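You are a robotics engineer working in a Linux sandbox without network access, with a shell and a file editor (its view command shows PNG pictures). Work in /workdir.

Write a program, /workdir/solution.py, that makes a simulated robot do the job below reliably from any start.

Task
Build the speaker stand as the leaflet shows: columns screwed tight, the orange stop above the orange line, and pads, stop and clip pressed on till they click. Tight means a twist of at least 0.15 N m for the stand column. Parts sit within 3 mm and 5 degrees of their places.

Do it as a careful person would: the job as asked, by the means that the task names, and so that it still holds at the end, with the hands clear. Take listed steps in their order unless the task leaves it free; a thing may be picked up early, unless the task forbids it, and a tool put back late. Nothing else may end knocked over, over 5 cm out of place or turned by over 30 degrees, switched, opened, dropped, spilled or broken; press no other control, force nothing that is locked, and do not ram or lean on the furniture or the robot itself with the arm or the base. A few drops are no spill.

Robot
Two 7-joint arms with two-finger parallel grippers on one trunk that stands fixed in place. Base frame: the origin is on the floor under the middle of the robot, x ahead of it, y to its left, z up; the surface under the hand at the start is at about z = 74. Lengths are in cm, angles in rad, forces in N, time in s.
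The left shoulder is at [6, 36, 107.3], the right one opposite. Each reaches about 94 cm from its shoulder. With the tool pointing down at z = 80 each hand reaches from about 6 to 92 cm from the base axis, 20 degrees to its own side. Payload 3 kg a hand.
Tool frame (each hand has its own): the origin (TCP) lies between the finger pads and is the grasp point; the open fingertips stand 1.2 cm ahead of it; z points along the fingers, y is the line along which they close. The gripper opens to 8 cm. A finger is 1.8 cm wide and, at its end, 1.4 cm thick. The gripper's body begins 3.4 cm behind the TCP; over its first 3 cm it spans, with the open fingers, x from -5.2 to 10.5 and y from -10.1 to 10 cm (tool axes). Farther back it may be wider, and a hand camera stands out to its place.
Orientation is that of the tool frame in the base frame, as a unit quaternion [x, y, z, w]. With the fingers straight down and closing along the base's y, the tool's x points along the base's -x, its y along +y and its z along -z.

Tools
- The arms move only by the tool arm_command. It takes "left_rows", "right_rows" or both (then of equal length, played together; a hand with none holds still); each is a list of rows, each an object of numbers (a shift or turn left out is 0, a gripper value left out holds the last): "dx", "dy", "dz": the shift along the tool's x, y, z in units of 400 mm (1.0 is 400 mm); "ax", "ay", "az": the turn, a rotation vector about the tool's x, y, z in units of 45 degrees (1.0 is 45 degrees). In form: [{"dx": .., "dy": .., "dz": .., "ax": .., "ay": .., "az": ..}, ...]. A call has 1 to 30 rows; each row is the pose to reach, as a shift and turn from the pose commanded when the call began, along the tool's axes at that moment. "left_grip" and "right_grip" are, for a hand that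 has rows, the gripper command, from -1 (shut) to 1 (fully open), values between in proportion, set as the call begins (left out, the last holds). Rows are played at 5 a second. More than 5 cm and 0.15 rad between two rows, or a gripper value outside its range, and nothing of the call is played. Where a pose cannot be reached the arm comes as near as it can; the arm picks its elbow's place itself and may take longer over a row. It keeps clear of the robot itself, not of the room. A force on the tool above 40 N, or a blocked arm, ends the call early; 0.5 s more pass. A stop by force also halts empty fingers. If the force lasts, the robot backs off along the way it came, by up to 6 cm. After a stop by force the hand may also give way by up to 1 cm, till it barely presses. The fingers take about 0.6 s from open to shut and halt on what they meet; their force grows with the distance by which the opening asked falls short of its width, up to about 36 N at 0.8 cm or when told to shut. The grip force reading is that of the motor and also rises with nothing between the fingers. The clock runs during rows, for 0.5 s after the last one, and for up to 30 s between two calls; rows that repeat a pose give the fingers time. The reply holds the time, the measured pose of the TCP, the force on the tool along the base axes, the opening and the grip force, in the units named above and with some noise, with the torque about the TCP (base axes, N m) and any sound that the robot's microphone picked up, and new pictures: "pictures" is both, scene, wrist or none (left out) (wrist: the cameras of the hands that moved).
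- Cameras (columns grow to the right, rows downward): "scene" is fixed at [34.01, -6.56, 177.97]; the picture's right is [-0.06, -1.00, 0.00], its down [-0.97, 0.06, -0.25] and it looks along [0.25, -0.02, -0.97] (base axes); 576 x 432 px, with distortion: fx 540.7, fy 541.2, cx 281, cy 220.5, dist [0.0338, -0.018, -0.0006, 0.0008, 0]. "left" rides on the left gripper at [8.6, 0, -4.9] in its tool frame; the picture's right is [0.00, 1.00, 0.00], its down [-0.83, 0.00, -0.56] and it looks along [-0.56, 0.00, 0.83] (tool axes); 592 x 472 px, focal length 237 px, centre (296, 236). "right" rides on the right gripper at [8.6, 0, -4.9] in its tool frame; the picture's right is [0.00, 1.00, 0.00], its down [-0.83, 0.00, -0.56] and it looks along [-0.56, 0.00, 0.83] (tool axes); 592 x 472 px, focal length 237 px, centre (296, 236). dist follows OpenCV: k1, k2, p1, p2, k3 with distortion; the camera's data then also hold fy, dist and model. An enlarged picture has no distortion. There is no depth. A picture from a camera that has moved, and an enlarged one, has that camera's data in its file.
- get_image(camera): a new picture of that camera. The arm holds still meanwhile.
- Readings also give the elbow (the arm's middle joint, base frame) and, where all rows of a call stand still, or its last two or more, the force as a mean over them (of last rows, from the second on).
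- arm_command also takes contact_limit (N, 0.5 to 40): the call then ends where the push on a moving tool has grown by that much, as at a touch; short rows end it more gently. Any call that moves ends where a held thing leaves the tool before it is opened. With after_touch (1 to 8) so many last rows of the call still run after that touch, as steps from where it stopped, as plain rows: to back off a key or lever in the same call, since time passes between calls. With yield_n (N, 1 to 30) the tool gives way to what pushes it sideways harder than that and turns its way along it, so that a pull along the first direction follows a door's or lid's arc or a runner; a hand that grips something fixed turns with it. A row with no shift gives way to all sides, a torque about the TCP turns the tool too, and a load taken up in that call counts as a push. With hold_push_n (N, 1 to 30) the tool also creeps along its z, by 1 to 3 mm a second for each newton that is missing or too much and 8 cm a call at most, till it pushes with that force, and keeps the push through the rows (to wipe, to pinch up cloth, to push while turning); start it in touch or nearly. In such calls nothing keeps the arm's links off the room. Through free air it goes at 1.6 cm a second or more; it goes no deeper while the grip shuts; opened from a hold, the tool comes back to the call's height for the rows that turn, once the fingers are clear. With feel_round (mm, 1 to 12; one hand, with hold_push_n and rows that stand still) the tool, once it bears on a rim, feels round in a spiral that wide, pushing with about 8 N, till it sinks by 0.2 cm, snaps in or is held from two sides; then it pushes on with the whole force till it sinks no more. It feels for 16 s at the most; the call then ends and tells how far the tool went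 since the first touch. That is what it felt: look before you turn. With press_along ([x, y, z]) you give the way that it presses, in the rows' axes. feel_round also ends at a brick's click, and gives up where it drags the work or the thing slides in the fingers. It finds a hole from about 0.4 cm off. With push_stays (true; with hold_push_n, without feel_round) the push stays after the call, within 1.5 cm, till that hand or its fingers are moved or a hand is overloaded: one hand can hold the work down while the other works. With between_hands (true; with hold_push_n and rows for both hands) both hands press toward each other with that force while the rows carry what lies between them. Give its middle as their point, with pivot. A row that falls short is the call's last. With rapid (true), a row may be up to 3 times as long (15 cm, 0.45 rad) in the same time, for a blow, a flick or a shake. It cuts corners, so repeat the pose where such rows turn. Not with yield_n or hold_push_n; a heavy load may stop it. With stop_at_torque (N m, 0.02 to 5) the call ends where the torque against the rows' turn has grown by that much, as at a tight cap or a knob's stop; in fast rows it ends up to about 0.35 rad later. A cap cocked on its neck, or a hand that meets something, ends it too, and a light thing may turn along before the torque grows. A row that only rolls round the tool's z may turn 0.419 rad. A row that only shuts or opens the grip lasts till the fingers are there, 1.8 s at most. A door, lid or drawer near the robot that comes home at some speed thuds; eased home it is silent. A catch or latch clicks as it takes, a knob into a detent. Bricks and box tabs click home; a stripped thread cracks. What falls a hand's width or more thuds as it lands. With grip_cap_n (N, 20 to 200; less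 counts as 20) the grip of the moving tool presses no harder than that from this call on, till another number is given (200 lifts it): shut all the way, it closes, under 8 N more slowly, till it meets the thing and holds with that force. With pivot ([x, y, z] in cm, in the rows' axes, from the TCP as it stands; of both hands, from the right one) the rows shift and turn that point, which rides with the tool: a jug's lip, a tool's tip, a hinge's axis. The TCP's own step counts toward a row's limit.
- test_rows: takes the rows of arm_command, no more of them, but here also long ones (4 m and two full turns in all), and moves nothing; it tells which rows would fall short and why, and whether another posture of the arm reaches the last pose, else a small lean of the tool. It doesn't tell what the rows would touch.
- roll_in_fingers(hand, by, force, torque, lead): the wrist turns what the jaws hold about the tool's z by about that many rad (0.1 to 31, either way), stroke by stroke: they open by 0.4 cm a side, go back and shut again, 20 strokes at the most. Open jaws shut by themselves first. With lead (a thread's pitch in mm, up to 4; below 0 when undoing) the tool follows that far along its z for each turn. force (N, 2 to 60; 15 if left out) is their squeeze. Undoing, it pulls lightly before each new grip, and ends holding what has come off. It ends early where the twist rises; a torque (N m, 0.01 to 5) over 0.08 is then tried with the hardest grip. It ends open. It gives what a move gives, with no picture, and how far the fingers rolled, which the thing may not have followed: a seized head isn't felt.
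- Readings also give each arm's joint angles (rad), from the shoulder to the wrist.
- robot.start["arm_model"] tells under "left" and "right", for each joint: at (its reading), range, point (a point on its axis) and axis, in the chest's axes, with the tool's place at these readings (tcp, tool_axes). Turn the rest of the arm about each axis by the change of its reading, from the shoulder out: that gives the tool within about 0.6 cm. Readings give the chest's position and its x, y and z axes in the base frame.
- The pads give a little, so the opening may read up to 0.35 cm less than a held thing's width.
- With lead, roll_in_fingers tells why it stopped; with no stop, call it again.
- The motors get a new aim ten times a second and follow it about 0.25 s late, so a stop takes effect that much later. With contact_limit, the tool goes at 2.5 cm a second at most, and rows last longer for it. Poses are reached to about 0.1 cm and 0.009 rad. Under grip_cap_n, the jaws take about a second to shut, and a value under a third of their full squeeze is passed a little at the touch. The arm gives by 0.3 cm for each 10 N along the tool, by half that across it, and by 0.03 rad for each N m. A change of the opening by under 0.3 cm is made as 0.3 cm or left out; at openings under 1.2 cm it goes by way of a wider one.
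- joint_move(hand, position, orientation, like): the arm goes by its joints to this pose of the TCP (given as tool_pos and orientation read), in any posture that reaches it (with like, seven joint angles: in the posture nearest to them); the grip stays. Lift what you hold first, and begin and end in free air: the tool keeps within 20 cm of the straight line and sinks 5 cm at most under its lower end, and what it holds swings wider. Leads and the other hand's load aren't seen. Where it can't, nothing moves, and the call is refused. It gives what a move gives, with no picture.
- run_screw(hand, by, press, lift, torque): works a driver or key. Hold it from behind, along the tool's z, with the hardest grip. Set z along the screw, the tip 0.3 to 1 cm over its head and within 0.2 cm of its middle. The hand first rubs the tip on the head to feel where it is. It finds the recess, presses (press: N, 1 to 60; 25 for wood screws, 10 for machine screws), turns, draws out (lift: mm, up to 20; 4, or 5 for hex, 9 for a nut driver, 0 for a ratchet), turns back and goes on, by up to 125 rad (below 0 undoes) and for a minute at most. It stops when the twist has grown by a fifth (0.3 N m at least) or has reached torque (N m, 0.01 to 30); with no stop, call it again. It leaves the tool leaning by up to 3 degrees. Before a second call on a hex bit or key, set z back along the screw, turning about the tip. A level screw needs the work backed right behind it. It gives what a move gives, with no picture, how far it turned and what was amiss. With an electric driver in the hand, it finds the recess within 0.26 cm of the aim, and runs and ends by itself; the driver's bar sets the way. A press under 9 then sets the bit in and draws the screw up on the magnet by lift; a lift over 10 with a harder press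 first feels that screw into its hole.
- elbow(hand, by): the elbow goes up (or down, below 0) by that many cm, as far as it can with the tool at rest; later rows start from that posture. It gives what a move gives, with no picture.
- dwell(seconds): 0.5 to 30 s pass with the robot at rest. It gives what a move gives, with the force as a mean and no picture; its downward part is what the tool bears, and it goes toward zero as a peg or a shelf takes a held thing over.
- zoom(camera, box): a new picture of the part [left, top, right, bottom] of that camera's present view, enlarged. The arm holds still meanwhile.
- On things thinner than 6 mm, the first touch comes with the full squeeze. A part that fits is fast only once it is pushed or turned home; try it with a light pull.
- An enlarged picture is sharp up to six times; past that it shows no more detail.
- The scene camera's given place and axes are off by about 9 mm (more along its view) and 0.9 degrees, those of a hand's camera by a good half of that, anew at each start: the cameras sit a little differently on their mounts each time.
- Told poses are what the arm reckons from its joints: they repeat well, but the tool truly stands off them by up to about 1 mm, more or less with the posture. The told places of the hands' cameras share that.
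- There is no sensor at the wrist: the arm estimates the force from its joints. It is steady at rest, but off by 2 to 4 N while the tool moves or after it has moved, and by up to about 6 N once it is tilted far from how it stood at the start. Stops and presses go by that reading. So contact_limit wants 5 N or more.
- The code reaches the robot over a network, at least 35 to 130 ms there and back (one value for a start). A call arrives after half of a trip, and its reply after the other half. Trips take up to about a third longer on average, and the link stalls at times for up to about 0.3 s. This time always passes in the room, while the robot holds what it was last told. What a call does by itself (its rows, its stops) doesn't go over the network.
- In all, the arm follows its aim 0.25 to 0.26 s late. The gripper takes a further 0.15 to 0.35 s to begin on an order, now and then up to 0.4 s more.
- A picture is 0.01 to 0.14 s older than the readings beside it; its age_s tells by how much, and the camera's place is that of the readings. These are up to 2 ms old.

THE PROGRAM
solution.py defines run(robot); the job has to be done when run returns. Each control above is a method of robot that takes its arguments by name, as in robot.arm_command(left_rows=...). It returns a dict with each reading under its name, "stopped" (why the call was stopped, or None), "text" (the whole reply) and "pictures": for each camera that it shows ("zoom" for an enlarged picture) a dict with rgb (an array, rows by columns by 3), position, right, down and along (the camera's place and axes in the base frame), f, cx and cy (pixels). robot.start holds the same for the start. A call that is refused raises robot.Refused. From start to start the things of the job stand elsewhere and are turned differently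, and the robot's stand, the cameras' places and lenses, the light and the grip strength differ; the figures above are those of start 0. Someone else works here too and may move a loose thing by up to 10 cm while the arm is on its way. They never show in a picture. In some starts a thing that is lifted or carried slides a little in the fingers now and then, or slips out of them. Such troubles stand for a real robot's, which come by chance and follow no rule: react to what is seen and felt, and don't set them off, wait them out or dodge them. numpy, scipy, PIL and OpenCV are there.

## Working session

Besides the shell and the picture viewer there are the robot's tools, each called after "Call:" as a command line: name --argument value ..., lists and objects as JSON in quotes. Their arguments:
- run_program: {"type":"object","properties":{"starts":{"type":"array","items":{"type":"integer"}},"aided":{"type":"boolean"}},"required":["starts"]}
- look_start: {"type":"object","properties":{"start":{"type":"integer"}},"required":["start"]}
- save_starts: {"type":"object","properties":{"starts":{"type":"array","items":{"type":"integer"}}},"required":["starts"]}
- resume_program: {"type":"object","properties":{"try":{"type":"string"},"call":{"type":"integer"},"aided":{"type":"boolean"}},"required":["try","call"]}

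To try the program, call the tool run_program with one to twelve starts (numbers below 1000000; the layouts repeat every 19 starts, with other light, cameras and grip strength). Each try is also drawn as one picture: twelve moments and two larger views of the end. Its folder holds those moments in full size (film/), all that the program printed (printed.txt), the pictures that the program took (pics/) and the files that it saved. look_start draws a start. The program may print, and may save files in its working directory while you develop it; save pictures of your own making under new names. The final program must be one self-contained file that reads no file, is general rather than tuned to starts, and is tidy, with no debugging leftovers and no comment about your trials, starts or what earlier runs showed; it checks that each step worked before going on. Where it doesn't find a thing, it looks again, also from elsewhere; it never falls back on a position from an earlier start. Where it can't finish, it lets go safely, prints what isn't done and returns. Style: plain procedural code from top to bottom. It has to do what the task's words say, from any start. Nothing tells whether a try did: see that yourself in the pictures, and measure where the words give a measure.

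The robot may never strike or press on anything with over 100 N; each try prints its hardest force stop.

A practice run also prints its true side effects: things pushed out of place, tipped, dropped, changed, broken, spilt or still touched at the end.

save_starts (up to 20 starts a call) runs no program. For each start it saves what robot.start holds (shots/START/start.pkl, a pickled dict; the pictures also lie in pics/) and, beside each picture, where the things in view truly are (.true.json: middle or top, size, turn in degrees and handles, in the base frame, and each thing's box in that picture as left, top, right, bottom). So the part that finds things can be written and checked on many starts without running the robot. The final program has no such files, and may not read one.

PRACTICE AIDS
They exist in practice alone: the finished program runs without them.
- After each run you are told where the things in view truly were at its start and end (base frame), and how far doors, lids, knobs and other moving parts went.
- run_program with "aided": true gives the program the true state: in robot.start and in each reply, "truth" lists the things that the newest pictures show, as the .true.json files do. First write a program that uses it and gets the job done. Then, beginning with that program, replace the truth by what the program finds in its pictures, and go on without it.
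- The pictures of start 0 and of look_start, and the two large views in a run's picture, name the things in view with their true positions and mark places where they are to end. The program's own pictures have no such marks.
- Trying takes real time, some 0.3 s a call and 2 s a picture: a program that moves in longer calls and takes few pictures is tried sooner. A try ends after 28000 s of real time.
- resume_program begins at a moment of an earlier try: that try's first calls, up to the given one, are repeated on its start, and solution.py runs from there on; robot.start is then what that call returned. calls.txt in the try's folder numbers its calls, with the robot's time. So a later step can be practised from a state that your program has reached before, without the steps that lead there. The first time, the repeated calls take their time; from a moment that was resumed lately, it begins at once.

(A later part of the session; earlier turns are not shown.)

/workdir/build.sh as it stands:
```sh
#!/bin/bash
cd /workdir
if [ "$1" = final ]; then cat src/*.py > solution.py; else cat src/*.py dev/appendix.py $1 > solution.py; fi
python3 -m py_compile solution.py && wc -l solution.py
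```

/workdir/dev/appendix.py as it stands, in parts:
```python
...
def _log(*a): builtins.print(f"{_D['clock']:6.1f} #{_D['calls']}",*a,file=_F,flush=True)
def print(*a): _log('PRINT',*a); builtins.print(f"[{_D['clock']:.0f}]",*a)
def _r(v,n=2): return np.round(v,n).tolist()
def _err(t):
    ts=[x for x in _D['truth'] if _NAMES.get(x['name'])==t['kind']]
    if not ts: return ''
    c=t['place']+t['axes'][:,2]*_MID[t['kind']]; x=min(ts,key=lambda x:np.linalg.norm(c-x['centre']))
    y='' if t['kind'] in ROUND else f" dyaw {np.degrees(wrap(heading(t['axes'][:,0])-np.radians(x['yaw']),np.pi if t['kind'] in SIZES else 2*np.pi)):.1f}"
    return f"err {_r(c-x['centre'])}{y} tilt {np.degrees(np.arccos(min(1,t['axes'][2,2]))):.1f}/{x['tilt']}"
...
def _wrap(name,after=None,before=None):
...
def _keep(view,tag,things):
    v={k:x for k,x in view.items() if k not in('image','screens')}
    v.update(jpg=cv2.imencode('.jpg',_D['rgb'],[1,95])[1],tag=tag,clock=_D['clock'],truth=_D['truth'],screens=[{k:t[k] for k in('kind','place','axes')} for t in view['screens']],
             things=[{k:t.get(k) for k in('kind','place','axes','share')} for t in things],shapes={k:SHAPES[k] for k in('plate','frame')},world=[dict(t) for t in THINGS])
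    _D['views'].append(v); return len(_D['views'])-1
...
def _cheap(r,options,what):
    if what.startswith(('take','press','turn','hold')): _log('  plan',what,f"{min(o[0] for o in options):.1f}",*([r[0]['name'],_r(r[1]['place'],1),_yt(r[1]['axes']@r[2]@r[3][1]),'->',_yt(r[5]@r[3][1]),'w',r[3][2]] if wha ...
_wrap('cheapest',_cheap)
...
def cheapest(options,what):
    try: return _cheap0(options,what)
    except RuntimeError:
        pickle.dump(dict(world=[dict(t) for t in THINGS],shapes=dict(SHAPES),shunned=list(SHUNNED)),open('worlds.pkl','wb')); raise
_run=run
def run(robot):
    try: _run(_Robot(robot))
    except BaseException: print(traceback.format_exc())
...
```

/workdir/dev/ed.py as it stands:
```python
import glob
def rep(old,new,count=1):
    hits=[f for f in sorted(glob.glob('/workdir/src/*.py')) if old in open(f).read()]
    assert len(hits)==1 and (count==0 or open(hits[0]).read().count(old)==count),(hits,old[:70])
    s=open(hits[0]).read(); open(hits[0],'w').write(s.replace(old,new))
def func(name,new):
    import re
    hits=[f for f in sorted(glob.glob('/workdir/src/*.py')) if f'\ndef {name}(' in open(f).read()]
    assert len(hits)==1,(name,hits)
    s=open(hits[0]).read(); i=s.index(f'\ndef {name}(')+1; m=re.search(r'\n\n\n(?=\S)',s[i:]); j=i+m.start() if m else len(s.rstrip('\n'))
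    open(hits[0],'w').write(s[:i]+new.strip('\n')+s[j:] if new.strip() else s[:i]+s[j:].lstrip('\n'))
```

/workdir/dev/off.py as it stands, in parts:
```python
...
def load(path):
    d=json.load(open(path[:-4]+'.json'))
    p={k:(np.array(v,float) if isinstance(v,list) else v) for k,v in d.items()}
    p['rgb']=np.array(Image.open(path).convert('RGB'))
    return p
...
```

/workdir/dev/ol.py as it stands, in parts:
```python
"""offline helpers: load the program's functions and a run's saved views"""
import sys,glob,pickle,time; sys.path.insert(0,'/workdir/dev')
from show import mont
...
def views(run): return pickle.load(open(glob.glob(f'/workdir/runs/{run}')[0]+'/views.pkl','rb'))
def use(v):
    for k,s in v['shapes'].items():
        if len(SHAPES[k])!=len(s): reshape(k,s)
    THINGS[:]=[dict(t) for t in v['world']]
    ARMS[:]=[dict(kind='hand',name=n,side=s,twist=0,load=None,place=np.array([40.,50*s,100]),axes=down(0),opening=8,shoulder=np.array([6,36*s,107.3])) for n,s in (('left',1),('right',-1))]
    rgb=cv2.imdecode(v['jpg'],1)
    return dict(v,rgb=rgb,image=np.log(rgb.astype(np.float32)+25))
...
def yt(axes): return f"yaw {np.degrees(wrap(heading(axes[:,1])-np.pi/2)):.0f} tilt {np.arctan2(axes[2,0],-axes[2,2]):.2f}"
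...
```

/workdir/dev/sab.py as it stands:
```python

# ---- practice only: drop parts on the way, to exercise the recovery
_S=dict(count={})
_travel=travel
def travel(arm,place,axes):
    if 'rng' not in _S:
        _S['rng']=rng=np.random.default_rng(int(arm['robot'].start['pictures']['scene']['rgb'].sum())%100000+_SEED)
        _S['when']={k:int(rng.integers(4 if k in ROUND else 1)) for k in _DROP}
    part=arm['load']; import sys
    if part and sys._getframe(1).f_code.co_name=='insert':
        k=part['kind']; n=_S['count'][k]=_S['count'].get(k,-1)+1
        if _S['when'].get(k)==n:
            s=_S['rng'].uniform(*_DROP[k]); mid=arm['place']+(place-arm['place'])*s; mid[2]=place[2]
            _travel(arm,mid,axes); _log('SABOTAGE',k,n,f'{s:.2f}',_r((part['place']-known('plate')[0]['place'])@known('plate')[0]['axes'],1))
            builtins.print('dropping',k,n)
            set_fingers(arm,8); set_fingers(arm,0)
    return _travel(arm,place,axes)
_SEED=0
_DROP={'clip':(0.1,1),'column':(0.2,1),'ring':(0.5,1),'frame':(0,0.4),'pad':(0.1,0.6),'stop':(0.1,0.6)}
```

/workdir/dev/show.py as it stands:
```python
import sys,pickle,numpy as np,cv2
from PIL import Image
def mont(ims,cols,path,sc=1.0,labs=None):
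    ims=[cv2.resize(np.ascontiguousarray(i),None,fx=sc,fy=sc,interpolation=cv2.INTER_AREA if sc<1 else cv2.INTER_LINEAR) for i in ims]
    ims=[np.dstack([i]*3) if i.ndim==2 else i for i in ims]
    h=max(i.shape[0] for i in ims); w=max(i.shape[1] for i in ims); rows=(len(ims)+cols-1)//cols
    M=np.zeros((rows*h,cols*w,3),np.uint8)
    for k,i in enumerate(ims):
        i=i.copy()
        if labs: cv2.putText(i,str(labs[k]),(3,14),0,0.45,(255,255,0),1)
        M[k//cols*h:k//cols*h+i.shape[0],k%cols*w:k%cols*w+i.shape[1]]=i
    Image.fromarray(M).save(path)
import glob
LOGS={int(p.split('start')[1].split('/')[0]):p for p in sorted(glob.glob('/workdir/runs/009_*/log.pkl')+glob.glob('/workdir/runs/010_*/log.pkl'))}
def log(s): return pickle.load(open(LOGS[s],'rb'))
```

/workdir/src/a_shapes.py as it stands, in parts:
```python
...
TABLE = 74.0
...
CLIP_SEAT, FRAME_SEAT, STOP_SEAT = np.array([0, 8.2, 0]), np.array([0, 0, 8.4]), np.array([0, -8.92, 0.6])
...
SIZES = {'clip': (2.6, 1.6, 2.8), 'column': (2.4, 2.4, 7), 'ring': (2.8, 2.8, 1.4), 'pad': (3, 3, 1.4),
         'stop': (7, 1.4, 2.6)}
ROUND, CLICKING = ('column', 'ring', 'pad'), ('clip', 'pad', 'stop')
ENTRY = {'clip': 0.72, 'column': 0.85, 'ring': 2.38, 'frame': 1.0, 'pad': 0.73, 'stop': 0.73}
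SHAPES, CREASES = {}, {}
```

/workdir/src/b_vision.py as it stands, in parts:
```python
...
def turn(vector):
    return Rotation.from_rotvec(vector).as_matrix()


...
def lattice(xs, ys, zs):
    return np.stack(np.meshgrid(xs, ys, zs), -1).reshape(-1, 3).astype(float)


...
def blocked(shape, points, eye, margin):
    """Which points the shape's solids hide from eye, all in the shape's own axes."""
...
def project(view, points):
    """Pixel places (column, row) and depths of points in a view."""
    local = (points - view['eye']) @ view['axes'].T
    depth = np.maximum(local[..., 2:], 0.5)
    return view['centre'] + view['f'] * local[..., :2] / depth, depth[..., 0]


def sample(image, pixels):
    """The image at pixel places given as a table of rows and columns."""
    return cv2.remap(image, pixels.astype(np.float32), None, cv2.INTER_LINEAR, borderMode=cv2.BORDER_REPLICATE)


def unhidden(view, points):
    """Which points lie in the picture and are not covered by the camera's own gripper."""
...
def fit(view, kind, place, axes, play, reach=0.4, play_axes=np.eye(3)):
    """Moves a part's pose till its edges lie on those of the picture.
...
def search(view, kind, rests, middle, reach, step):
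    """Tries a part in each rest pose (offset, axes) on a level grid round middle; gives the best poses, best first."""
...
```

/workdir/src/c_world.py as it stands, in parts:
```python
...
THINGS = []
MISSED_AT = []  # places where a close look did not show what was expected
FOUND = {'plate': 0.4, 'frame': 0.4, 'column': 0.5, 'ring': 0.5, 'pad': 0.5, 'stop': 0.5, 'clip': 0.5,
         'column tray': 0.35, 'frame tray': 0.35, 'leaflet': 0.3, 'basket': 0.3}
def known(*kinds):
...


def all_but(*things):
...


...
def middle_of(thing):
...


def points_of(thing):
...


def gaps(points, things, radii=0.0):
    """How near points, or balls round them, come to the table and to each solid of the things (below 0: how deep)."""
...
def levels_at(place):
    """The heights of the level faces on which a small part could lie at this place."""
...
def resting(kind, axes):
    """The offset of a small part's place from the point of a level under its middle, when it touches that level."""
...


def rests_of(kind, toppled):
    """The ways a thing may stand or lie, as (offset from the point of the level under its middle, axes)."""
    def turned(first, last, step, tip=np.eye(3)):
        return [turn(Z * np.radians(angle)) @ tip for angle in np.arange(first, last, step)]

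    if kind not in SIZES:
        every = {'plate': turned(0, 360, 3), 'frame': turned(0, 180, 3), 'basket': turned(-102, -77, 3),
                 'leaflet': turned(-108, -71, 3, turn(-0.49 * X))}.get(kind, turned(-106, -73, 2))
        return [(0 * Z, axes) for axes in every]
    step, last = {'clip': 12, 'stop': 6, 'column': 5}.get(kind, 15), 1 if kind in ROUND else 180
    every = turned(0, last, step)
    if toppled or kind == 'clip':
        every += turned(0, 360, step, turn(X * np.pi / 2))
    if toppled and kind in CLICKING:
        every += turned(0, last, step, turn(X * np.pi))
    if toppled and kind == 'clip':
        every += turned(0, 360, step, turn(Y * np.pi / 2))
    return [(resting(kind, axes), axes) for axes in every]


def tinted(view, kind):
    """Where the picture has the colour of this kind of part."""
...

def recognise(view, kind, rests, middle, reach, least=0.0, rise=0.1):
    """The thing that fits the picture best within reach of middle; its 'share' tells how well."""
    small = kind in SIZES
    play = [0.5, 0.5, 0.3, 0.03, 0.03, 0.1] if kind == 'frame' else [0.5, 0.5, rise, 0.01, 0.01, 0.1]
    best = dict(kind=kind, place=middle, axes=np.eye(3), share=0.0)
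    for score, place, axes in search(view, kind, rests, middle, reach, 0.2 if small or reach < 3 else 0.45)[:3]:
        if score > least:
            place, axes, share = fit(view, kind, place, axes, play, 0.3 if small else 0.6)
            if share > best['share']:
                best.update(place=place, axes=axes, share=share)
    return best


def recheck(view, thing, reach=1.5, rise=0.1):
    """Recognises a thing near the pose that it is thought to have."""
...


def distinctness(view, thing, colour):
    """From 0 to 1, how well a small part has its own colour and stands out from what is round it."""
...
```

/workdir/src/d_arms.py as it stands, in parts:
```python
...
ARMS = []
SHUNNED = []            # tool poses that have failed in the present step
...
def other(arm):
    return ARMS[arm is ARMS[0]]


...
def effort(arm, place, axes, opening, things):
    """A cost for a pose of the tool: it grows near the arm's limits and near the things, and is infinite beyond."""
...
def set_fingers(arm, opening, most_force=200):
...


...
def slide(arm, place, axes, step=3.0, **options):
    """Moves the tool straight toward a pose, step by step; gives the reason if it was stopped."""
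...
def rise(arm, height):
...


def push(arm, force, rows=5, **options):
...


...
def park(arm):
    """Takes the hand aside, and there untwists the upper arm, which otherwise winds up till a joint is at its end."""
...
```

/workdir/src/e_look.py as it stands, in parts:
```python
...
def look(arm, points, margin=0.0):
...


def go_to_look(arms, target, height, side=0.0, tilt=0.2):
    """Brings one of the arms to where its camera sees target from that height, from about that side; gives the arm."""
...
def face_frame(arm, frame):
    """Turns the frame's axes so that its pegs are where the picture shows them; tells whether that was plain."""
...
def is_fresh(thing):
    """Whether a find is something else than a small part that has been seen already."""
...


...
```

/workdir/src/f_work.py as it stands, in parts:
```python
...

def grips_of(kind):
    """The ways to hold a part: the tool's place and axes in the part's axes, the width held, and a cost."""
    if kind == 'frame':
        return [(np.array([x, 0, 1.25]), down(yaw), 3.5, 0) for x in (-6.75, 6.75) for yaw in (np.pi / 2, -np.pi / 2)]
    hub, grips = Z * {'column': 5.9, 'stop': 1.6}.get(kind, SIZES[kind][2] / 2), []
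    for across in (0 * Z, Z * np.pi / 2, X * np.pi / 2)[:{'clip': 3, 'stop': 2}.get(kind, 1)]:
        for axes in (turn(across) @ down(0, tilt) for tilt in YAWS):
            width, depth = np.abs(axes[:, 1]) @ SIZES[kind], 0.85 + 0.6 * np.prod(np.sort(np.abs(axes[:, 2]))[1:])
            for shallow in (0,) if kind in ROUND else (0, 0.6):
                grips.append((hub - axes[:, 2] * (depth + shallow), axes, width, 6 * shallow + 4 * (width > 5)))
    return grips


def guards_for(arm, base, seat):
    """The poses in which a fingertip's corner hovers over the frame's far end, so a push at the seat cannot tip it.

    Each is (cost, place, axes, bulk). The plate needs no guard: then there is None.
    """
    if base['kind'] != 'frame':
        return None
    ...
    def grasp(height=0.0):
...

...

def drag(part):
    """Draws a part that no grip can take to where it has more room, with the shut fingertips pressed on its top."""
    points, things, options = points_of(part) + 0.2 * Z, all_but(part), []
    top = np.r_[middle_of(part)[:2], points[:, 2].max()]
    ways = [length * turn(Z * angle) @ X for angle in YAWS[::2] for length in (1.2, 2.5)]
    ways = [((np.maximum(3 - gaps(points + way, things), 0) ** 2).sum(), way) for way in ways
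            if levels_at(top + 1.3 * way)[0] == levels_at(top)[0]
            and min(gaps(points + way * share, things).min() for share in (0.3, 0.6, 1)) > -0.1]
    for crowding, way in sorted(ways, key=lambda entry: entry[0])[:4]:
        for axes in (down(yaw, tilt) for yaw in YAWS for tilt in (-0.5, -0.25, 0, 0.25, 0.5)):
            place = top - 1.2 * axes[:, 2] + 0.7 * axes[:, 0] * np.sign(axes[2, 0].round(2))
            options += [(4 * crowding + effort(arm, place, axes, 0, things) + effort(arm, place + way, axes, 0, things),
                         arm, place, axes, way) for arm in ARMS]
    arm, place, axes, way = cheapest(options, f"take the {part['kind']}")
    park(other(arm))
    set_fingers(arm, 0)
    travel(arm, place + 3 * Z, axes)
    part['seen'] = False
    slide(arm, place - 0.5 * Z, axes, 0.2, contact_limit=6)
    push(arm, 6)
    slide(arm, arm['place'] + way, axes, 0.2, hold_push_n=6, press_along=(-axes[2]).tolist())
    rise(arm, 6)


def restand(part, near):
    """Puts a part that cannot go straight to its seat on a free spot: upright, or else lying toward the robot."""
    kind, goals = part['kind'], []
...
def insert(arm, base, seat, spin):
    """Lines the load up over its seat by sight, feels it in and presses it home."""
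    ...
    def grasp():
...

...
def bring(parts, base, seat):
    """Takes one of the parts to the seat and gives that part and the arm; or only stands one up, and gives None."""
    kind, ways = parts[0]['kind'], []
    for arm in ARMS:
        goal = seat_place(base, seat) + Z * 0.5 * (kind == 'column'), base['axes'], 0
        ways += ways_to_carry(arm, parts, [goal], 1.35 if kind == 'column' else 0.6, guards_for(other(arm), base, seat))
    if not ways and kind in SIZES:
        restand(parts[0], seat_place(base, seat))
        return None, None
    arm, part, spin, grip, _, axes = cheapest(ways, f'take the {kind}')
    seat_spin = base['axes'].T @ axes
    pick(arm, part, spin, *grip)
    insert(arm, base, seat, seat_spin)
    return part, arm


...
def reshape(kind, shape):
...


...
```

```bash
cd /workdir; mkdir -p old/v7; cp src/*.py old/v7/; cat > /tmp/e.py <<'E'
import sys; sys.path.insert(0,'/workdir/dev')
from ed import *
func('recognise','''
def recognise(view, kind, rests, middle, reach, least=0.0, rise=0.1, tries=3):
    """The thing that fits the picture best within reach of middle; its 'share' tells how well."""
    small = kind in SIZES
    play = [0.5, 0.5, 0.3, 0.03, 0.03, 0.1] if kind == 'frame' else [0.5, 0.5, rise, 0.01, 0.01, 0.1]
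    best = dict(kind=kind, place=middle, axes=np.eye(3), share=0.0)
    for score, place, axes in search(view, kind, rests, middle, reach, 0.2 if small or reach < 3 else 0.45)[:tries]:
        if score > least:
            place, axes, share = fit(view, kind, place, axes, play, 0.3 if small else 0.6)
            if share > best['share']:
                best.update(place=place, axes=axes, share=share)
    return best
''')
rep('''    return [(resting(kind, axes), axes) for axes in every]
''','''    return [(resting(kind, axes) + Z * (kind == 'column' and axes[2, 2] > 0.5), axes) for axes in every]
''')
func('scan','''
def is_possible(view, thing):
    """Whether a small part could be there: not within the plate or the frame, nor in the leaflet's pictures."""
    leaflet = known('leaflet')[0]
    local = (np.vstack([points_of(thing), view['eye']]) - leaflet['place']) @ leaflet['axes']
    return (gaps(middle_of(thing)[None], known('plate', 'frame')).min() > -0.45
            and blocked(SHAPES['leaflet'], local[:-1], local[-1], 0).mean() < 0.1)


def scan(view, kind, middle, reach, toppled):
    """Whatever in the picture looks like a thing of this kind within reach of middle."""
    rests = rests_of(kind, toppled)
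    if kind not in SIZES:
        levels = {'plate': [1.4], 'frame': [1.7, 10] if toppled else [1.7]}.get(kind, [0])
        return [recognise(view, kind, rests, np.r_[middle[:2], TABLE + level], reach) for level in levels]
    colour, found = tinted(view, kind), []
    dy, dx = np.gradient(cv2.GaussianBlur(view['image'], (0, 0), 1.2), axis=(0, 1))
    busy = np.float32(np.sqrt((dx * dx + dy * dy).sum(2)) > 0.03) * cv2.dilate(colour, np.ones((3, 3)))
    patch = lattice(*[np.linspace(-2, 2, 17)] * 2, 1)[None]
    for shift in lattice(*[np.arange(-reach, reach + 1, 3)] * 2, 0):
        for level in levels_at(middle + shift):
            spot = np.r_[(middle + shift)[:2], level]
            pixels = project(view, spot + patch)[0]
            if unhidden(view, spot + Z) and sample(colour, pixels).mean() > 0.06 and sample(busy, pixels).mean() > 0.04:
                found.append(recognise(view, kind, rests, spot, 2.3, 0.2))
    least = 0.7 if toppled and kind == 'column' else 0
    return [dict(thing, share=thing['share'] * (least + (1 - least) * distinctness(view, thing, colour)))
            for thing in found if thing['share'] > 0.3 and is_possible(view, thing)]
''')
func('find','''
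def inspect(arms, suspect):
    """The small part that a near, slanting look shows best where one is suspected."""
    kind, middle = suspect['kind'], middle_of(suspect)
    try:
        view = look(go_to_look(arms, middle, 20, 0, -0.1), points_of(suspect), 2.5)
    except RuntimeError as trouble:
        print(trouble)
        return dict(suspect, share=0.0)
    found = [recognise(view, kind, rests_of(kind, True), np.r_[middle[:2], level], 2.5, rise=0.3, tries=10)
             for level in levels_at(middle)] + [recheck(view, suspect, rise=0.3)]
    best = max(found, key=lambda thing: thing['share'])
    return dict(best, share=best['share'] * (0.8 + 0.2 * distinctness(view, best, tinted(view, kind))))


def sift(arms, suspects):
    """Inspects the suspects in their order, till one is plainly what it seems."""
    found, done = [], []
    for suspect in suspects:
        if suspect['share'] > 0.3 and is_fresh(suspect) and len(done) < 6:
            if all(np.linalg.norm(middle_of(suspect) - middle) > 2 for middle in done):
                done.append(middle_of(suspect))
                found.append(inspect(arms, suspect))
                if found[-1]['share'] > 0.68:
                    break
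    return found


def find(kind, middles, reach, arms=ARMS, again=False):
    """Looks round these places, from one side after another, till every thing of this kind has been seen.

    A thing that is looked for again may have toppled; it is likely near the place, but not where it was just missed.
    """
    def ranked(things):
        for thing in things:
            thing['share'] -= doubt * sum(np.linalg.norm(thing['place'] - place) < 2.5 for place in MISSED_AT)
        return sorted(things, key=lambda it: 0.01 * again * np.linalg.norm((it['place'] - target)[:2]) - it['share'])

    for side, tilt, doubt in ((0, 0.15 if kind in ENTRY else -0.1, 0.15), (1.6, 0.3, 0.15), (-0.9, 0.1, 0)):
        for middle in middles:
            missing = [thing for thing in known(kind) if not thing['seen']]
            if not missing:
                return
            target = np.r_[middle[:2], TABLE + 1]
            try:
                arm = go_to_look(arms, target, 33, side, tilt)
            except RuntimeError as trouble:
                print(trouble)
                continue
            view = look(arm, target[None], reach + (2 if kind in SIZES else 12))
            found = scan(view, kind, target, reach, again)
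            if again:
                found += [recheck(view, thing, rise=0.3) for thing in missing if abs(thing['axes'][2]).max() > 0.99]
            if again and kind in SIZES:
                found = sift(arms, ranked(found))
            for thing in ranked(found):
                if missing and thing['share'] > FOUND[kind] and is_fresh(thing):
                    if kind != 'frame' or face_frame(arm, thing):
                        missing.pop(0).update(thing, seen=True)
''')
func('lose','''
def lose(thing, why='is not where it was'):
    """Raises, and leaves the thing to be looked for again."""
    thing['seen'] = False
    MISSED_AT.append(thing['place'])
    raise RuntimeError(f"the {thing['kind']} {why}")
''')
func('grips_of','''
def grips_of(kind):
    """The ways to hold a part: the tool's place and axes in the part's axes, the width held, and a cost."""
    if kind == 'frame':
        spots = [(x, y, np.pi / 2, 3.5, 5 * abs(y)) for x in (-6.75, 6.75) for y in (0, -2.2, 2.2)]
        spots += [(0, y, 0, 3.17, 14) for y in (-8.41, 8.41)]
        return [(np.array([x, y, 1.25]), down(yaw + flip), width, cost)
                for x, y, yaw, width, cost in spots for flip in (0, np.pi)]
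    hub, grips = Z * {'column': 5.9, 'stop': 1.6}.get(kind, SIZES[kind][2] / 2), []
    for across in (0 * Z, Z * np.pi / 2, X * np.pi / 2)[:{'clip': 3, 'stop': 3}.get(kind, 1)]:
        for axes in (turn(across) @ down(0, tilt) for tilt in YAWS):
            width, depth = np.abs(axes[:, 1]) @ SIZES[kind], 0.85 + 0.6 * np.prod(np.sort(np.abs(axes[:, 2]))[1:])
            middle = Z * SIZES[kind][2] / 2 if abs(axes[2, 1]) > 0.5 else hub
            for shallow in (0,) if kind in ROUND else (0, 0.6):
                grips.append((middle - axes[:, 2] * (depth + shallow), axes, width, 6 * shallow + 4 * (width > 5)))
            if kind == 'column' and abs(axes[2, 2]) < 0.55:
                grips += [(Z * height - axes[:, 2] * depth, axes, width, 20) for height in (1.3, 3.5)]
    return grips
''')
rep('''    except RuntimeError:
        SHUNNED.append((arm['name'], *grasp()))
        raise
''','''    except RuntimeError:
        SHUNNED.append((arm['name'], *grasp()))
        part['seen'] = False
        raise
''')
func('drag','''
def drag(part):
    """Draws a part that no grip can take to where it has more room, with the shut fingertips pressed on its top."""
    points, things, options = points_of(part) + 0.2 * Z, all_but(part), []
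    top, overlap = np.r_[middle_of(part)[:2], points[:, 2].max()], min(gaps(points, things).min(), 0)
    ways = [length * turn(Z * angle) @ X for angle in YAWS[::2] for length in (1.2, 2.5)]
    ways = [((np.maximum(3 - gaps(points + way, things), 0) ** 2).sum(), way) for way in ways
            if levels_at(top + 1.3 * way)[0] == levels_at(top)[0]
            and min(gaps(points + way * share, things).min() for share in (0.3, 0.6, 1)) > overlap - 0.1]
    for crowding, way in sorted(ways, key=lambda entry: entry[0])[:4]:
        for axes in (down(yaw, tilt) for yaw in YAWS for tilt in (-0.5, -0.25, 0, 0.25, 0.5)):
            place = top - 1.2 * axes[:, 2] + 0.7 * axes[:, 0] * np.sign(axes[2, 0].round(2))
            options += [(4 * crowding + effort(arm, place, axes, 0, things) + effort(arm, place + way, axes, 0, things),
                         arm, place, axes, way) for arm in ARMS]
    if all(option[0] == np.inf for option in options):
        lose(part, 'cannot be reached')
    arm, place, axes, way = cheapest(options, f"drag the {part['kind']}")
    park(other(arm))
    set_fingers(arm, 0)
    travel(arm, place + 3 * Z, axes)
    part['seen'] = False
    slide(arm, place - 0.5 * Z, axes, 0.2, contact_limit=6)
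    push(arm, 6)
    slide(arm, arm['place'] + way, axes, 0.2, hold_push_n=6, press_along=(-axes[2]).tolist())
    rise(arm, 6)
''')
rep('''    if not ways and kind in SIZES:
        restand(''','''    if not ways and kind == 'frame':
        lose(parts[0], 'cannot be reached')
    if not ways:
        restand(''')
E
python3 /tmp/e.py; sed -i "s/('take','press','turn','hold')/('take','drag','turn','hold')/" dev/appendix.py
cat >> dev/appendix.py <<'E'
def _insp(r,arms,s):
    if r['share']: _log('  inspect',r['kind'],f"v{_keep(_D['view'],'see',[r,s])} {s['share']:.2f} -> {r['share']:.2f} {_r(r['place'],1)} up {r['axes'][2,2]:.1f}",_err(r))
_wrap('inspect',_insp)
E
cat > /tmp/w.py <<'E'
import sys; sys.path.insert(0,'/workdir/dev')
import ol
from ol import *
class Stop(Exception): pass
def pk(arm,part,spin,at,grip,width): print('  pick',arm['name'],np.round(at,1),yt(part['axes']@spin@grip),width); raise Stop
def tv(arm,place,axes): print('  drag',arm['name'],np.round(place,1),yt(axes)); raise Stop
_c=ol.cheapest
def ch(o,w): print(' ',w,round(min([x[0] for x in o],default=np.inf),1),len(o)); return _c(o,w)
ol.pick=pk; ol.travel=tv; ol.park=ol.set_fingers=lambda *a:0; ol.cheapest=ch
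for r,kind in (('028_start105','frame'),('028_start9','stop')):
    use(views(r)[-1]); W=pickle.load(open(f'/workdir/runs/{r}/worlds.pkl','rb')); THINGS[:]=W['world']
    for k,s in W['shapes'].items(): reshape(k,s)
    print(r)
    try: bring=ol.bring(known(kind),known('plate' if kind=='frame' else 'frame')[0],FRAME_SEAT if kind=='frame' else STOP_SEAT)
    except (Stop,RuntimeError) as e: print('  ',e)
V=views('028_start108')
for i in (24,26,29,34):
    v=use(V[i]); m=np.array([53.8,-16.1,75.4])
    for n in (3,10): t=recognise(v,'clip',rests_of('clip',True),m+[0.5,0.3,0],2.5,rise=0.3,tries=n); print(i,n,np.round(t['place'],1),round(t['axes'][2,2],1),round(t['share'],2))
E
python3 /tmp/w.py
```

```text
028_start105
  take the frame 11.6 7
  pick right [6.8 2.2 1.2] yaw 5 tilt 0.01 3.5
   
028_start9
  take the stop 32.6 4
  pick right [0.4 1.5 1.3] yaw 72 tilt -0.26 2.6000000000000005
   
24 3 [ 53.4 -16.4  76.7] 0.0 0.61
24 10 [ 55.3 -15.9  75.4] 1.0 0.73
26 3 [ 55.4 -15.9  75.4] 1.0 0.9
26 10 [ 55.4 -15.9  75.4] 1.0 0.9
29 3 [ 55.  -15.9  75.3] 1.0 0.78
29 10 [ 55.  -15.9  75.3] 1.0 0.78
34 3 [ 54.8 -15.9  75.3] 1.0 0.81
34 10 [ 54.8 -15.9  75.3] 1.0 0.81
```

```bash
cd /workdir; ./build.sh dev/sab.py
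```

```text
1375 solution.py
```

Call:
run_program --starts '[108,105,0,3,7,9]' --aided true

```text
start 108: the program ran to its end; ended at 1929 s after 921 calls; force stops 0; side effects: none; picture: runs/029_start108/film.png
truly, at the start (base frame, cm): stand base plate middle [59.6, -18.9, 75.1], turned 89.0 degrees; top frame middle [56.4, -52.4, 76.3], turned 166.0 degrees; damper ring middle [62.9, 20.3, 75.1], turned -90.0 degrees; damper ring middle [62.9, 14.3, 75.1], turned -90.0 degrees; damper ring middle [62.9, 8.3, 75.1], turned -90.0 degrees; damper ring middle [62.9, 2.3, 75.1], turned -90.0 degrees; stand column middle [72.4, 20.3, 79.6], turned -90.0 degrees; cork pad middle [53.9, 20.3, 75.1], turned -90.0 degrees; stand column middle [72.4, 14.3, 79.6], turned -90.0 degrees; cork pad middle [53.9, 14.3, 75.1], turned -90.0 degrees; stand column middle [72.4, 8.3, 79.6], turned -90.0 degrees; cork pad middle [53.9, 8.3, 75.1], turned -90.0 degrees; stand column middle [72.4, 2.3, 79.6], turned -90.0 degrees; cork pad middle [53.9, 2.3, 75.1], turned -90.0 degrees; front stop middle [74.7, -38.5, 75.7], turned -87.0 degrees; cable clip middle [76.6, -47.9, 75.2], turned 146.0 degrees
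truly, at the end (base frame, cm): stand base plate middle [59.5, -18.9, 75.1], turned 89.0 degrees; top frame middle [67.1, -14.5, 76.0], turned 55.0 degrees; damper ring middle [54.7, -12.1, 83.1], turned -120.0 degrees; damper ring middle [64.4, -12.2, 83.1], turned -122.0 degrees; damper ring middle [54.7, -25.7, 83.1], turned -120.0 degrees; damper ring middle [64.2, -25.7, 83.1], turned -167.0 degrees; stand column middle [54.8, -12.1, 79.7], turned -53.0 degrees; cork pad middle [64.2, -4.2, 75.9], turned 99.0 degrees; stand column middle [54.6, -25.6, 79.7], turned -106.0 degrees; cork pad middle [56.6, -15.2, 77.7], turned -157.0 degrees; stand column middle [64.4, -12.2, 79.7], turned -103.0 degrees; cork pad middle [70.2, -24.7, 77.4], turned 145.0 degrees; stand column middle [64.2, -25.7, 79.7], turned -84.0 degrees; cork pad middle [77.8, -13.7, 75.6], turned -52.0 degrees; front stop middle [73.7, -25.4, 74.7], turned -93.0 degrees; cable clip middle [51.3, -18.8, 76.8], turned -91.0 degrees
dropping clip 0
[284] Trying again: the clip slipped out of the fingers.
[511] Trying again: the column slipped out of the fingers.
dropping column 1
[562] Trying again: the column slipped out of the fingers.
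[1159] Trying again: the ring slipped out of the fingers.
[1186] Trying again: the ring lies badly in the fingers.
dropping frame 0
[1372] Trying again: the frame slipped out of the fingers.
dropping pad 2
[1544] Trying again: the pad slipped out of the fingers.
dropping stop 0
[1704] Trying again: the stop slipped out of the fingers.
[1922] Stopped because the stop is nowhere to be seen. Not done: stop.

start 105: the program ran to its end; ended at 2082 s after 974 calls; force stops 0; side effects: none; picture: runs/029_start105/film.png
truly, at the start (base frame, cm): stand base plate middle [57.1, -15.8, 75.1], turned -86.0 degrees; top frame middle [50.0, -45.8, 76.5], turned -90.0 degrees; damper ring middle [52.2, 20.9, 75.1], turned -90.0 degrees; damper ring middle [52.3, 14.9, 75.1], turned -90.0 degrees; damper ring middle [52.3, 8.9, 75.1], turned -90.0 degrees; damper ring middle [52.3, 2.9, 75.1], turned -90.0 degrees; stand column middle [61.7, 21.0, 79.6], turned -90.0 degrees; cork pad middle [43.2, 20.9, 75.1], turned -90.0 degrees; stand column middle [61.8, 15.0, 79.6], turned -90.0 degrees; cork pad middle [43.3, 14.9, 75.1], turned -90.0 degrees; stand column middle [61.8, 9.0, 79.6], turned -90.0 degrees; cork pad middle [43.3, 8.9, 75.1], turned -90.0 degrees; stand column middle [61.8, 3.0, 79.6], turned -90.0 degrees; cork pad middle [43.3, 2.9, 75.1], turned -90.0 degrees; front stop middle [64.7, -40.9, 75.7], turned -90.0 degrees; cable clip middle [62.6, -51.1, 75.2], turned -125.0 degrees
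truly, at the end (base frame, cm): stand base plate middle [57.1, -15.7, 75.1], turned -86.0 degrees; top frame middle [39.5, -16.7, 75.3], turned -76.0 degrees; damper ring middle [62.4, -22.1, 83.1], turned -116.0 degrees; damper ring middle [52.8, -22.8, 83.1], turned -116.0 degrees; damper ring middle [61.4, -8.7, 83.1], turned -142.0 degrees; damper ring middle [51.9, -9.3, 83.1], turned -101.0 degrees; stand column middle [51.9, -9.3, 79.7], turned -141.0 degrees; cork pad middle [49.0, -21.3, 77.0], turned -179.0 degrees; stand column middle [61.4, -8.7, 79.7], turned -107.0 degrees; cork pad middle [32.9, -25.3, 75.1], turned -162.0 degrees; stand column middle [52.8, -22.8, 79.7], turned -78.0 degrees; cork pad middle [64.8, -7.0, 76.1], turned -157.0 degrees; stand column middle [62.4, -22.1, 79.7], turned -89.0 degrees; cork pad middle [50.0, -0.2, 75.8], turned 179.0 degrees; front stop middle [64.7, -40.9, 75.7], turned -90.0 degrees; cable clip middle [65.3, -15.2, 76.8], turned -87.0 degrees
dropping clip 0
[209] Trying again: the clip slipped out of the fingers.
dropping column 0
[288] Trying again: the column slipped out of the fingers.
[485] Trying again: the column slipped out of the fingers.
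dropping ring 2
[1091] Trying again: the ring slipped out of the fingers.
dropping frame 0
[1190] Trying again: the frame slipped out of the fingers.
[1299] Trying again: the pad is not where it was.
dropping pad 1
[1335] Trying again: the pad slipped out of the fingers.
[1542] Trying again: the pad is not where it was.
[1594] Trying again: the frame is not where it was.
[1661] Trying again: the frame is not where it was.
[1724] Trying again: the frame is not where it was.
[1791] Trying again: the frame is not where it was.
[1938] Trying again: the frame is not where it was.
[2074] Stopped because the frame is nowhere to be seen. Not done: pad, stop.

start 0: the program ran to its end; ended at 1902 s after 933 calls; force stops 0; side effects: none; picture: runs/029_start0/film.png
truly, at the start (base frame, cm): stand base plate middle [70.7, -11.6, 75.1], turned 70.0 degrees; top frame middle [66.0, -39.5, 76.5], turned -90.0 degrees; damper ring middle [67.1, 25.5, 75.1], turned -87.0 degrees; damper ring middle [67.4, 19.5, 75.1], turned -87.0 degrees; damper ring middle [67.7, 13.5, 75.1], turned -87.0 degrees; damper ring middle [68.0, 7.5, 75.1], turned -87.0 degrees; stand column middle [76.6, 25.9, 79.6], turned -87.0 degrees; cork pad middle [58.2, 25.1, 75.1], turned -87.0 degrees; stand column middle [76.9, 19.9, 79.6], turned -87.0 degrees; cork pad middle [58.4, 19.1, 75.1], turned -87.0 degrees; stand column middle [77.2, 13.9, 79.6], turned -87.0 degrees; cork pad middle [58.7, 13.1, 75.1], turned -87.0 degrees; stand column middle [77.5, 8.0, 79.6], turned -87.0 degrees; cork pad middle [59.0, 7.1, 75.1], turned -87.0 degrees; front stop middle [80.7, -34.5, 75.7], turned -90.0 degrees; cable clip middle [76.2, -50.6, 75.2], turned 80.0 degrees
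truly, at the end (base frame, cm): stand base plate middle [70.6, -11.5, 75.1], turned 69.0 degrees; top frame middle [70.6, -11.5, 84.5], turned 69.0 degrees; damper ring middle [68.5, -3.5, 83.1], turned -85.0 degrees; damper ring middle [63.8, -16.1, 83.1], turned -94.0 degrees; damper ring middle [77.5, -6.9, 83.1], turned -92.0 degrees; damper ring middle [72.8, -19.5, 83.1], turned -92.0 degrees; stand column middle [77.5, -6.9, 79.7], turned -60.0 degrees; cork pad middle [65.3, -2.2, 85.1], turned 21.0 degrees; stand column middle [63.7, -16.1, 79.7], turned -107.0 degrees; cork pad middle [60.4, -14.8, 85.1], turned -140.0 degrees; stand column middle [68.5, -3.5, 79.7], turned -107.0 degrees; cork pad middle [80.8, -8.2, 85.1], turned -49.0 degrees; stand column middle [72.7, -19.5, 79.7], turned -78.0 degrees; cork pad middle [75.9, -20.8, 85.1], turned 177.0 degrees; front stop middle [81.8, -21.6, 74.7], turned -169.0 degrees; cable clip middle [62.9, -8.6, 76.8], turned -111.0 degrees
dropping clip 0
[276] Trying again: the clip slipped out of the fingers.
dropping column 0
[361] Trying again: the column slipped out of the fingers.
dropping ring 3
[1154] Trying again: the ring slipped out of the fingers.
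dropping frame 0
[1222] Trying again: the frame slipped out of the fingers.
dropping pad 3
[1465] Trying again: the pad slipped out of the fingers.
dropping stop 0
[1545] Trying again: the stop slipped out of the fingers.
[1558] Trying again: the stop cannot be reached.
[1571] Trying again: the stop cannot be reached.
[1583] Trying again: the stop cannot be reached.
[1639] Trying again: the stop cannot be reached.
[1652] Trying again: the stop cannot be reached.
[1664] Trying again: the stop cannot be reached.
[1677] Trying again: the stop cannot be reached.
[1690] Trying again: the stop cannot be reached.
[1702] Trying again: the stop cannot be reached.
[1714] Trying again: the stop cannot be reached.
[1768] Trying again: the stop cannot be reached.
[1780] Trying again: the stop cannot be reached.
[1892] Trying again: the stop cannot be reached.
[1896] Stopped because the stop would not go home. Not done: stop.

start 3: the program ran to its end; ended at 1288 s after 543 calls; force stops 0; side effects: none; picture: runs/029_start3/film.png
truly, at the start (base frame, cm): stand base plate middle [62.9, -2.1, 75.1], turned 67.0 degrees; top frame middle [59.4, -31.3, 76.4], turned 142.0 degrees; damper ring middle [65.3, 35.4, 75.1], turned -90.0 degrees; damper ring middle [65.3, 29.4, 75.1], turned -90.0 degrees; damper ring middle [65.2, 23.4, 75.1], turned -90.0 degrees; damper ring middle [65.2, 17.4, 75.1], turned -90.0 degrees; stand column middle [74.8, 35.4, 79.6], turned -90.0 degrees; cork pad middle [56.3, 35.5, 75.1], turned -90.0 degrees; stand column middle [74.8, 29.4, 79.6], turned -90.0 degrees; cork pad middle [56.3, 29.5, 75.1], turned -90.0 degrees; stand column middle [74.7, 23.4, 79.6], turned -90.0 degrees; cork pad middle [56.2, 23.5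, 75.1], turned -90.0 degrees; stand column middle [74.7, 17.4, 79.6], turned -90.0 degrees; cork pad middle [56.2, 17.5, 75.1], turned -90.0 degrees; front stop middle [76.2, -24.2, 75.7], turned -90.0 degrees; cable clip middle [75.1, -35.9, 75.2], turned 47.0 degrees
truly, at the end (base frame, cm): stand base plate middle [62.8, -2.1, 75.1], turned 68.0 degrees; top frame middle [59.4, -31.3, 76.4], turned 142.0 degrees; damper ring middle [64.7, -10.1, 83.1], turned -97.0 degrees; damper ring middle [69.8, 2.4, 83.1], turned -83.0 degrees; damper ring middle [55.8, -6.5, 83.1], turned -97.0 degrees; damper ring middle [60.8, 9.2, 75.5], turned 171.0 degrees; stand column middle [64.7, -10.2, 79.7], turned -125.0 degrees; cork pad middle [56.3, 35.5, 75.1], turned -90.0 degrees; stand column middle [60.9, 6.0, 79.7], turned -111.0 degrees; cork pad middle [56.3, 29.5, 75.1], turned -90.0 degrees; stand column middle [55.8, -6.5, 79.7], turned -106.0 degrees; cork pad middle [56.2, 23.5, 75.1], turned -90.0 degrees; stand column middle [69.8, 2.3, 79.7], turned -89.0 degrees; cork pad middle [56.2, 17.5, 75.1], turned -90.0 degrees; front stop middle [76.2, -24.2, 75.7], turned -90.0 degrees; cable clip middle [55.2, 1.0, 76.8], turned 68.0 degrees
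dropping clip 0
[230] Trying again: the clip slipped out of the fingers.
dropping column 1
[484] Trying again: the column slipped out of the fingers.
dropping ring 3
[1100] Trying again: the ring slipped out of the fingers.
[1284] Stopped because the ring is nowhere to be seen. Not done: ring, frame, pad, pad, pad, pad, stop.

start 7: the program ran to its end; ended at 1694 s after 590 calls; force stops 0; side effects: none; picture: runs/029_start7/film.png
truly, at the start (base frame, cm): stand base plate middle [56.3, -12.4, 75.1], turned 72.0 degrees; top frame middle [51.0, -39.5, 76.5], turned -90.0 degrees; damper ring middle [51.7, 25.4, 75.1], turned -88.0 degrees; damper ring middle [51.9, 19.4, 75.1], turned -88.0 degrees; damper ring middle [52.1, 13.4, 75.1], turned -88.0 degrees; damper ring middle [52.3, 7.4, 75.1], turned -88.0 degrees; stand column middle [61.2, 25.7, 79.6], turned -88.0 degrees; cork pad middle [42.8, 25.1, 75.1], turned -88.0 degrees; stand column middle [61.4, 19.7, 79.6], turned -88.0 degrees; cork pad middle [42.9, 19.1, 75.1], turned -88.0 degrees; stand column middle [61.6, 13.7, 79.6], turned -88.0 degrees; cork pad middle [43.1, 13.1, 75.1], turned -88.0 degrees; stand column middle [61.8, 7.7, 79.6], turned -88.0 degrees; cork pad middle [43.3, 7.1, 75.1], turned -88.0 degrees; front stop middle [65.7, -34.5, 75.7], turned -90.0 degrees; cable clip middle [67.5, -43.8, 75.2], turned -12.0 degrees
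truly, at the end (base frame, cm): stand base plate middle [56.3, -12.4, 75.1], turned 71.0 degrees; top frame middle [51.0, -39.5, 76.5], turned -90.0 degrees; damper ring middle [51.7, 25.4, 75.1], turned -88.0 degrees; damper ring middle [51.9, 19.4, 75.1], turned -88.0 degrees; damper ring middle [52.1, 13.4, 75.1], turned -88.0 degrees; damper ring middle [52.3, 7.4, 75.1], turned -88.0 degrees; stand column middle [63.0, -7.6, 79.7], turned -108.0 degrees; cork pad middle [42.8, 25.1, 75.1], turned -88.0 degrees; stand column middle [71.5, -9.9, 75.2], turned 180.0 degrees; cork pad middle [42.9, 19.1, 75.1], turned -88.0 degrees; stand column middle [49.5, -17.3, 79.7], turned -102.0 degrees; cork pad middle [43.1, 13.1, 75.1], turned -88.0 degrees; stand column middle [58.6, -20.4, 79.7], turned -85.0 degrees; cork pad middle [43.3, 7.1, 75.1], turned -88.0 degrees; front stop middle [65.7, -34.5, 75.7], turned -90.0 degrees; cable clip middle [48.5, -9.8, 76.8], turned -109.0 degrees
[134] Trying again: there is no room for this grip on the clip.
dropping clip 0
[311] Trying again: the clip slipped out of the fingers.
dropping column 1
[645] Trying again: the column slipped out of the fingers.
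[702] Trying again: the column slipped out of the fingers.
[1687] Stopped because the column would not go home. Not done: column, ring, ring, ring, ring, frame, pad, pad, pad, pad, stop.

start 9: the program ran to its end; ended at 1805 s after 919 calls; force stops 0; side effects: none; picture: runs/029_start9/film.png
truly, at the start (base frame, cm): stand base plate middle [70.3, -19.7, 75.1], turned -85.0 degrees; top frame middle [60.8, -52.8, 76.4], turned -97.0 degrees; damper ring middle [67.0, 19.2, 75.1], turned -91.0 degrees; damper ring middle [66.9, 13.2, 75.1], turned -91.0 degrees; damper ring middle [66.7, 7.2, 75.1], turned -91.0 degrees; damper ring middle [66.6, 1.2, 75.1], turned -91.0 degrees; stand column middle [76.5, 19.0, 79.6], turned -91.0 degrees; cork pad middle [58.0, 19.4, 75.1], turned -91.0 degrees; stand column middle [76.4, 13.0, 79.6], turned -91.0 degrees; cork pad middle [57.9, 13.4, 75.1], turned -91.0 degrees; stand column middle [76.2, 7.0, 79.6], turned -91.0 degrees; cork pad middle [57.7, 7.4, 75.1], turned -91.0 degrees; stand column middle [76.1, 1.0, 79.6], turned -91.0 degrees; cork pad middle [57.6, 1.4, 75.1], turned -91.0 degrees; front stop middle [79.8, -40.7, 75.7], turned -92.0 degrees; cable clip middle [79.5, -51.7, 75.8], turned -92.0 degrees
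truly, at the end (base frame, cm): stand base plate middle [70.2, -19.7, 75.1], turned -86.0 degrees; top frame middle [70.3, -19.8, 84.5], turned -85.0 degrees; damper ring middle [64.9, -13.3, 83.1], turned 48.0 degrees; damper ring middle [74.6, -12.6, 83.1], turned -119.0 degrees; damper ring middle [66.0, -26.9, 83.1], turned -117.0 degrees; damper ring middle [75.6, -26.1, 83.1], turned -118.0 degrees; stand column middle [74.5, -12.6, 79.7], turned -68.0 degrees; cork pad middle [79.1, -25.9, 85.1], turned -104.0 degrees; stand column middle [64.9, -13.4, 79.7], turned -78.0 degrees; cork pad middle [62.5, -27.2, 85.1], turned -118.0 degrees; stand column middle [66.0, -26.8, 79.7], turned -67.0 degrees; cork pad middle [78.0, -12.4, 85.1], turned -102.0 degrees; stand column middle [75.6, -26.1, 79.7], turned -94.0 degrees; cork pad middle [61.4, -13.7, 85.1], turned 28.0 degrees; front stop middle [72.3, -31.7, 76.4], turned -65.0 degrees; cable clip middle [78.4, -19.1, 76.8], turned 94.0 degrees
dropping clip 0
[156] Trying again: the clip slipped out of the fingers.
dropping column 0
[243] Trying again: the column slipped out of the fingers.
dropping ring 3
[1003] Trying again: the ring slipped out of the fingers.
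dropping frame 0
[1082] Trying again: the frame slipped out of the fingers.
dropping pad 3
[1310] Trying again: the pad slipped out of the fingers.
dropping stop 0
[1516] Trying again: the stop slipped out of the fingers.
[1797] Stopped because the stop is nowhere to be seen. Not done: stop.
```

```bash
cd /workdir; ./build.sh final; mkdir -p old/v8; cp src/*.py solution.py old/v8/
```

```text
1268 solution.py
```

Call:
run_program --starts '[120,124]'

```text
start 120: the program ran to its end; ended at 1297 s after 627 calls; force stops 0; side effects: none; picture: runs/030_start120/film.png
truly, at the start (base frame, cm): stand base plate middle [50.0, -13.1, 75.1], turned -82.0 degrees; top frame middle [42.0, -48.9, 76.4], turned 136.0 degrees; damper ring middle [49.4, 23.7, 75.1], turned -88.0 degrees; damper ring middle [49.6, 17.7, 75.1], turned -88.0 degrees; damper ring middle [49.8, 11.7, 75.1], turned -88.0 degrees; damper ring middle [50.0, 5.7, 75.1], turned -88.0 degrees; stand column middle [58.9, 24.0, 79.6], turned -88.0 degrees; cork pad middle [40.4, 23.4, 75.1], turned -88.0 degrees; stand column middle [59.1, 18.0, 79.6], turned -88.0 degrees; cork pad middle [40.6, 17.4, 75.1], turned -88.0 degrees; stand column middle [59.3, 12.0, 79.6], turned -88.0 degrees; cork pad middle [40.8, 11.4, 75.1], turned -88.0 degrees; stand column middle [59.5, 6.0, 79.6], turned -88.0 degrees; cork pad middle [41.0, 5.4, 75.1], turned -88.0 degrees; front stop middle [58.8, -34.1, 75.7], turned -85.0 degrees; cable clip middle [59.7, -40.1, 75.2], turned -161.0 degrees
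truly, at the end (base frame, cm): stand base plate middle [49.9, -13.1, 75.1], turned -82.0 degrees; top frame middle [49.9, -13.2, 84.5], turned -82.0 degrees; damper ring middle [55.6, -19.1, 83.1], turned -105.0 degrees; damper ring middle [44.3, -7.1, 83.1], turned -104.0 degrees; damper ring middle [46.2, -20.5, 83.1], turned -116.0 degrees; damper ring middle [53.8, -5.7, 83.1], turned -94.0 degrees; stand column middle [53.7, -5.7, 79.7], turned -108.0 degrees; cork pad middle [59.1, -18.7, 85.1], turned 177.0 degrees; stand column middle [46.2, -20.5, 79.7], turned -139.0 degrees; cork pad middle [42.7, -21.0, 85.1], turned 175.0 degrees; stand column middle [44.2, -7.1, 79.7], turned -104.0 degrees; cork pad middle [57.1, -5.3, 85.1], turned 176.0 degrees; stand column middle [55.7, -19.1, 79.7], turned -103.0 degrees; cork pad middle [40.7, -7.7, 85.1], turned 177.0 degrees; front stop middle [41.1, -14.5, 85.7], turned -82.0 degrees; cable clip middle [58.1, -11.9, 76.8], turned -82.0 degrees
Trying again: the ring is not where it was.
The speaker stand is built.

start 124: the program ran to its end; ended at 1352 s after 648 calls; force stops 0; side effects: none; picture: runs/030_start124/film.png
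truly, at the start (base frame, cm): stand base plate middle [57.1, -15.8, 75.1], turned -86.0 degrees; top frame middle [50.0, -45.8, 76.5], turned -90.0 degrees; damper ring middle [52.2, 20.9, 75.1], turned -90.0 degrees; damper ring middle [52.3, 14.9, 75.1], turned -90.0 degrees; damper ring middle [52.3, 8.9, 75.1], turned -90.0 degrees; damper ring middle [52.3, 2.9, 75.1], turned -90.0 degrees; stand column middle [61.7, 21.0, 79.6], turned -90.0 degrees; cork pad middle [43.2, 20.9, 75.1], turned -90.0 degrees; stand column middle [61.8, 15.0, 79.6], turned -90.0 degrees; cork pad middle [43.3, 14.9, 75.1], turned -90.0 degrees; stand column middle [61.8, 9.0, 79.6], turned -90.0 degrees; cork pad middle [43.3, 8.9, 75.1], turned -90.0 degrees; stand column middle [61.8, 3.0, 79.6], turned -90.0 degrees; cork pad middle [43.3, 2.9, 75.1], turned -90.0 degrees; front stop middle [64.7, -40.9, 75.7], turned -90.0 degrees; cable clip middle [62.6, -51.1, 75.2], turned -125.0 degrees
truly, at the end (base frame, cm): stand base plate middle [57.1, -15.8, 75.1], turned -86.0 degrees; top frame middle [57.1, -15.8, 84.5], turned -86.0 degrees; damper ring middle [61.4, -8.7, 83.1], turned -117.0 degrees; damper ring middle [62.3, -22.3, 83.1], turned -116.0 degrees; damper ring middle [51.8, -9.3, 83.1], turned -101.0 degrees; damper ring middle [52.7, -22.8, 83.1], turned -147.0 degrees; stand column middle [61.4, -8.8, 79.7], turned -106.0 degrees; cork pad middle [49.2, -23.2, 85.1], turned 170.0 degrees; stand column middle [51.9, -9.4, 79.7], turned -142.0 degrees; cork pad middle [65.8, -22.0, 85.1], turned 171.0 degrees; stand column middle [52.7, -22.8, 79.7], turned -80.0 degrees; cork pad middle [48.3, -9.7, 85.1], turned 170.0 degrees; stand column middle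 [62.3, -22.2, 79.7], turned -82.0 degrees; cork pad middle [64.9, -8.5, 85.1], turned -176.0 degrees; front stop middle [48.2, -16.5, 85.7], turned -86.0 degrees; cable clip middle [65.2, -15.3, 76.8], turned -86.0 degrees
Trying again: the clip is not where it was.
The speaker stand is built.
```

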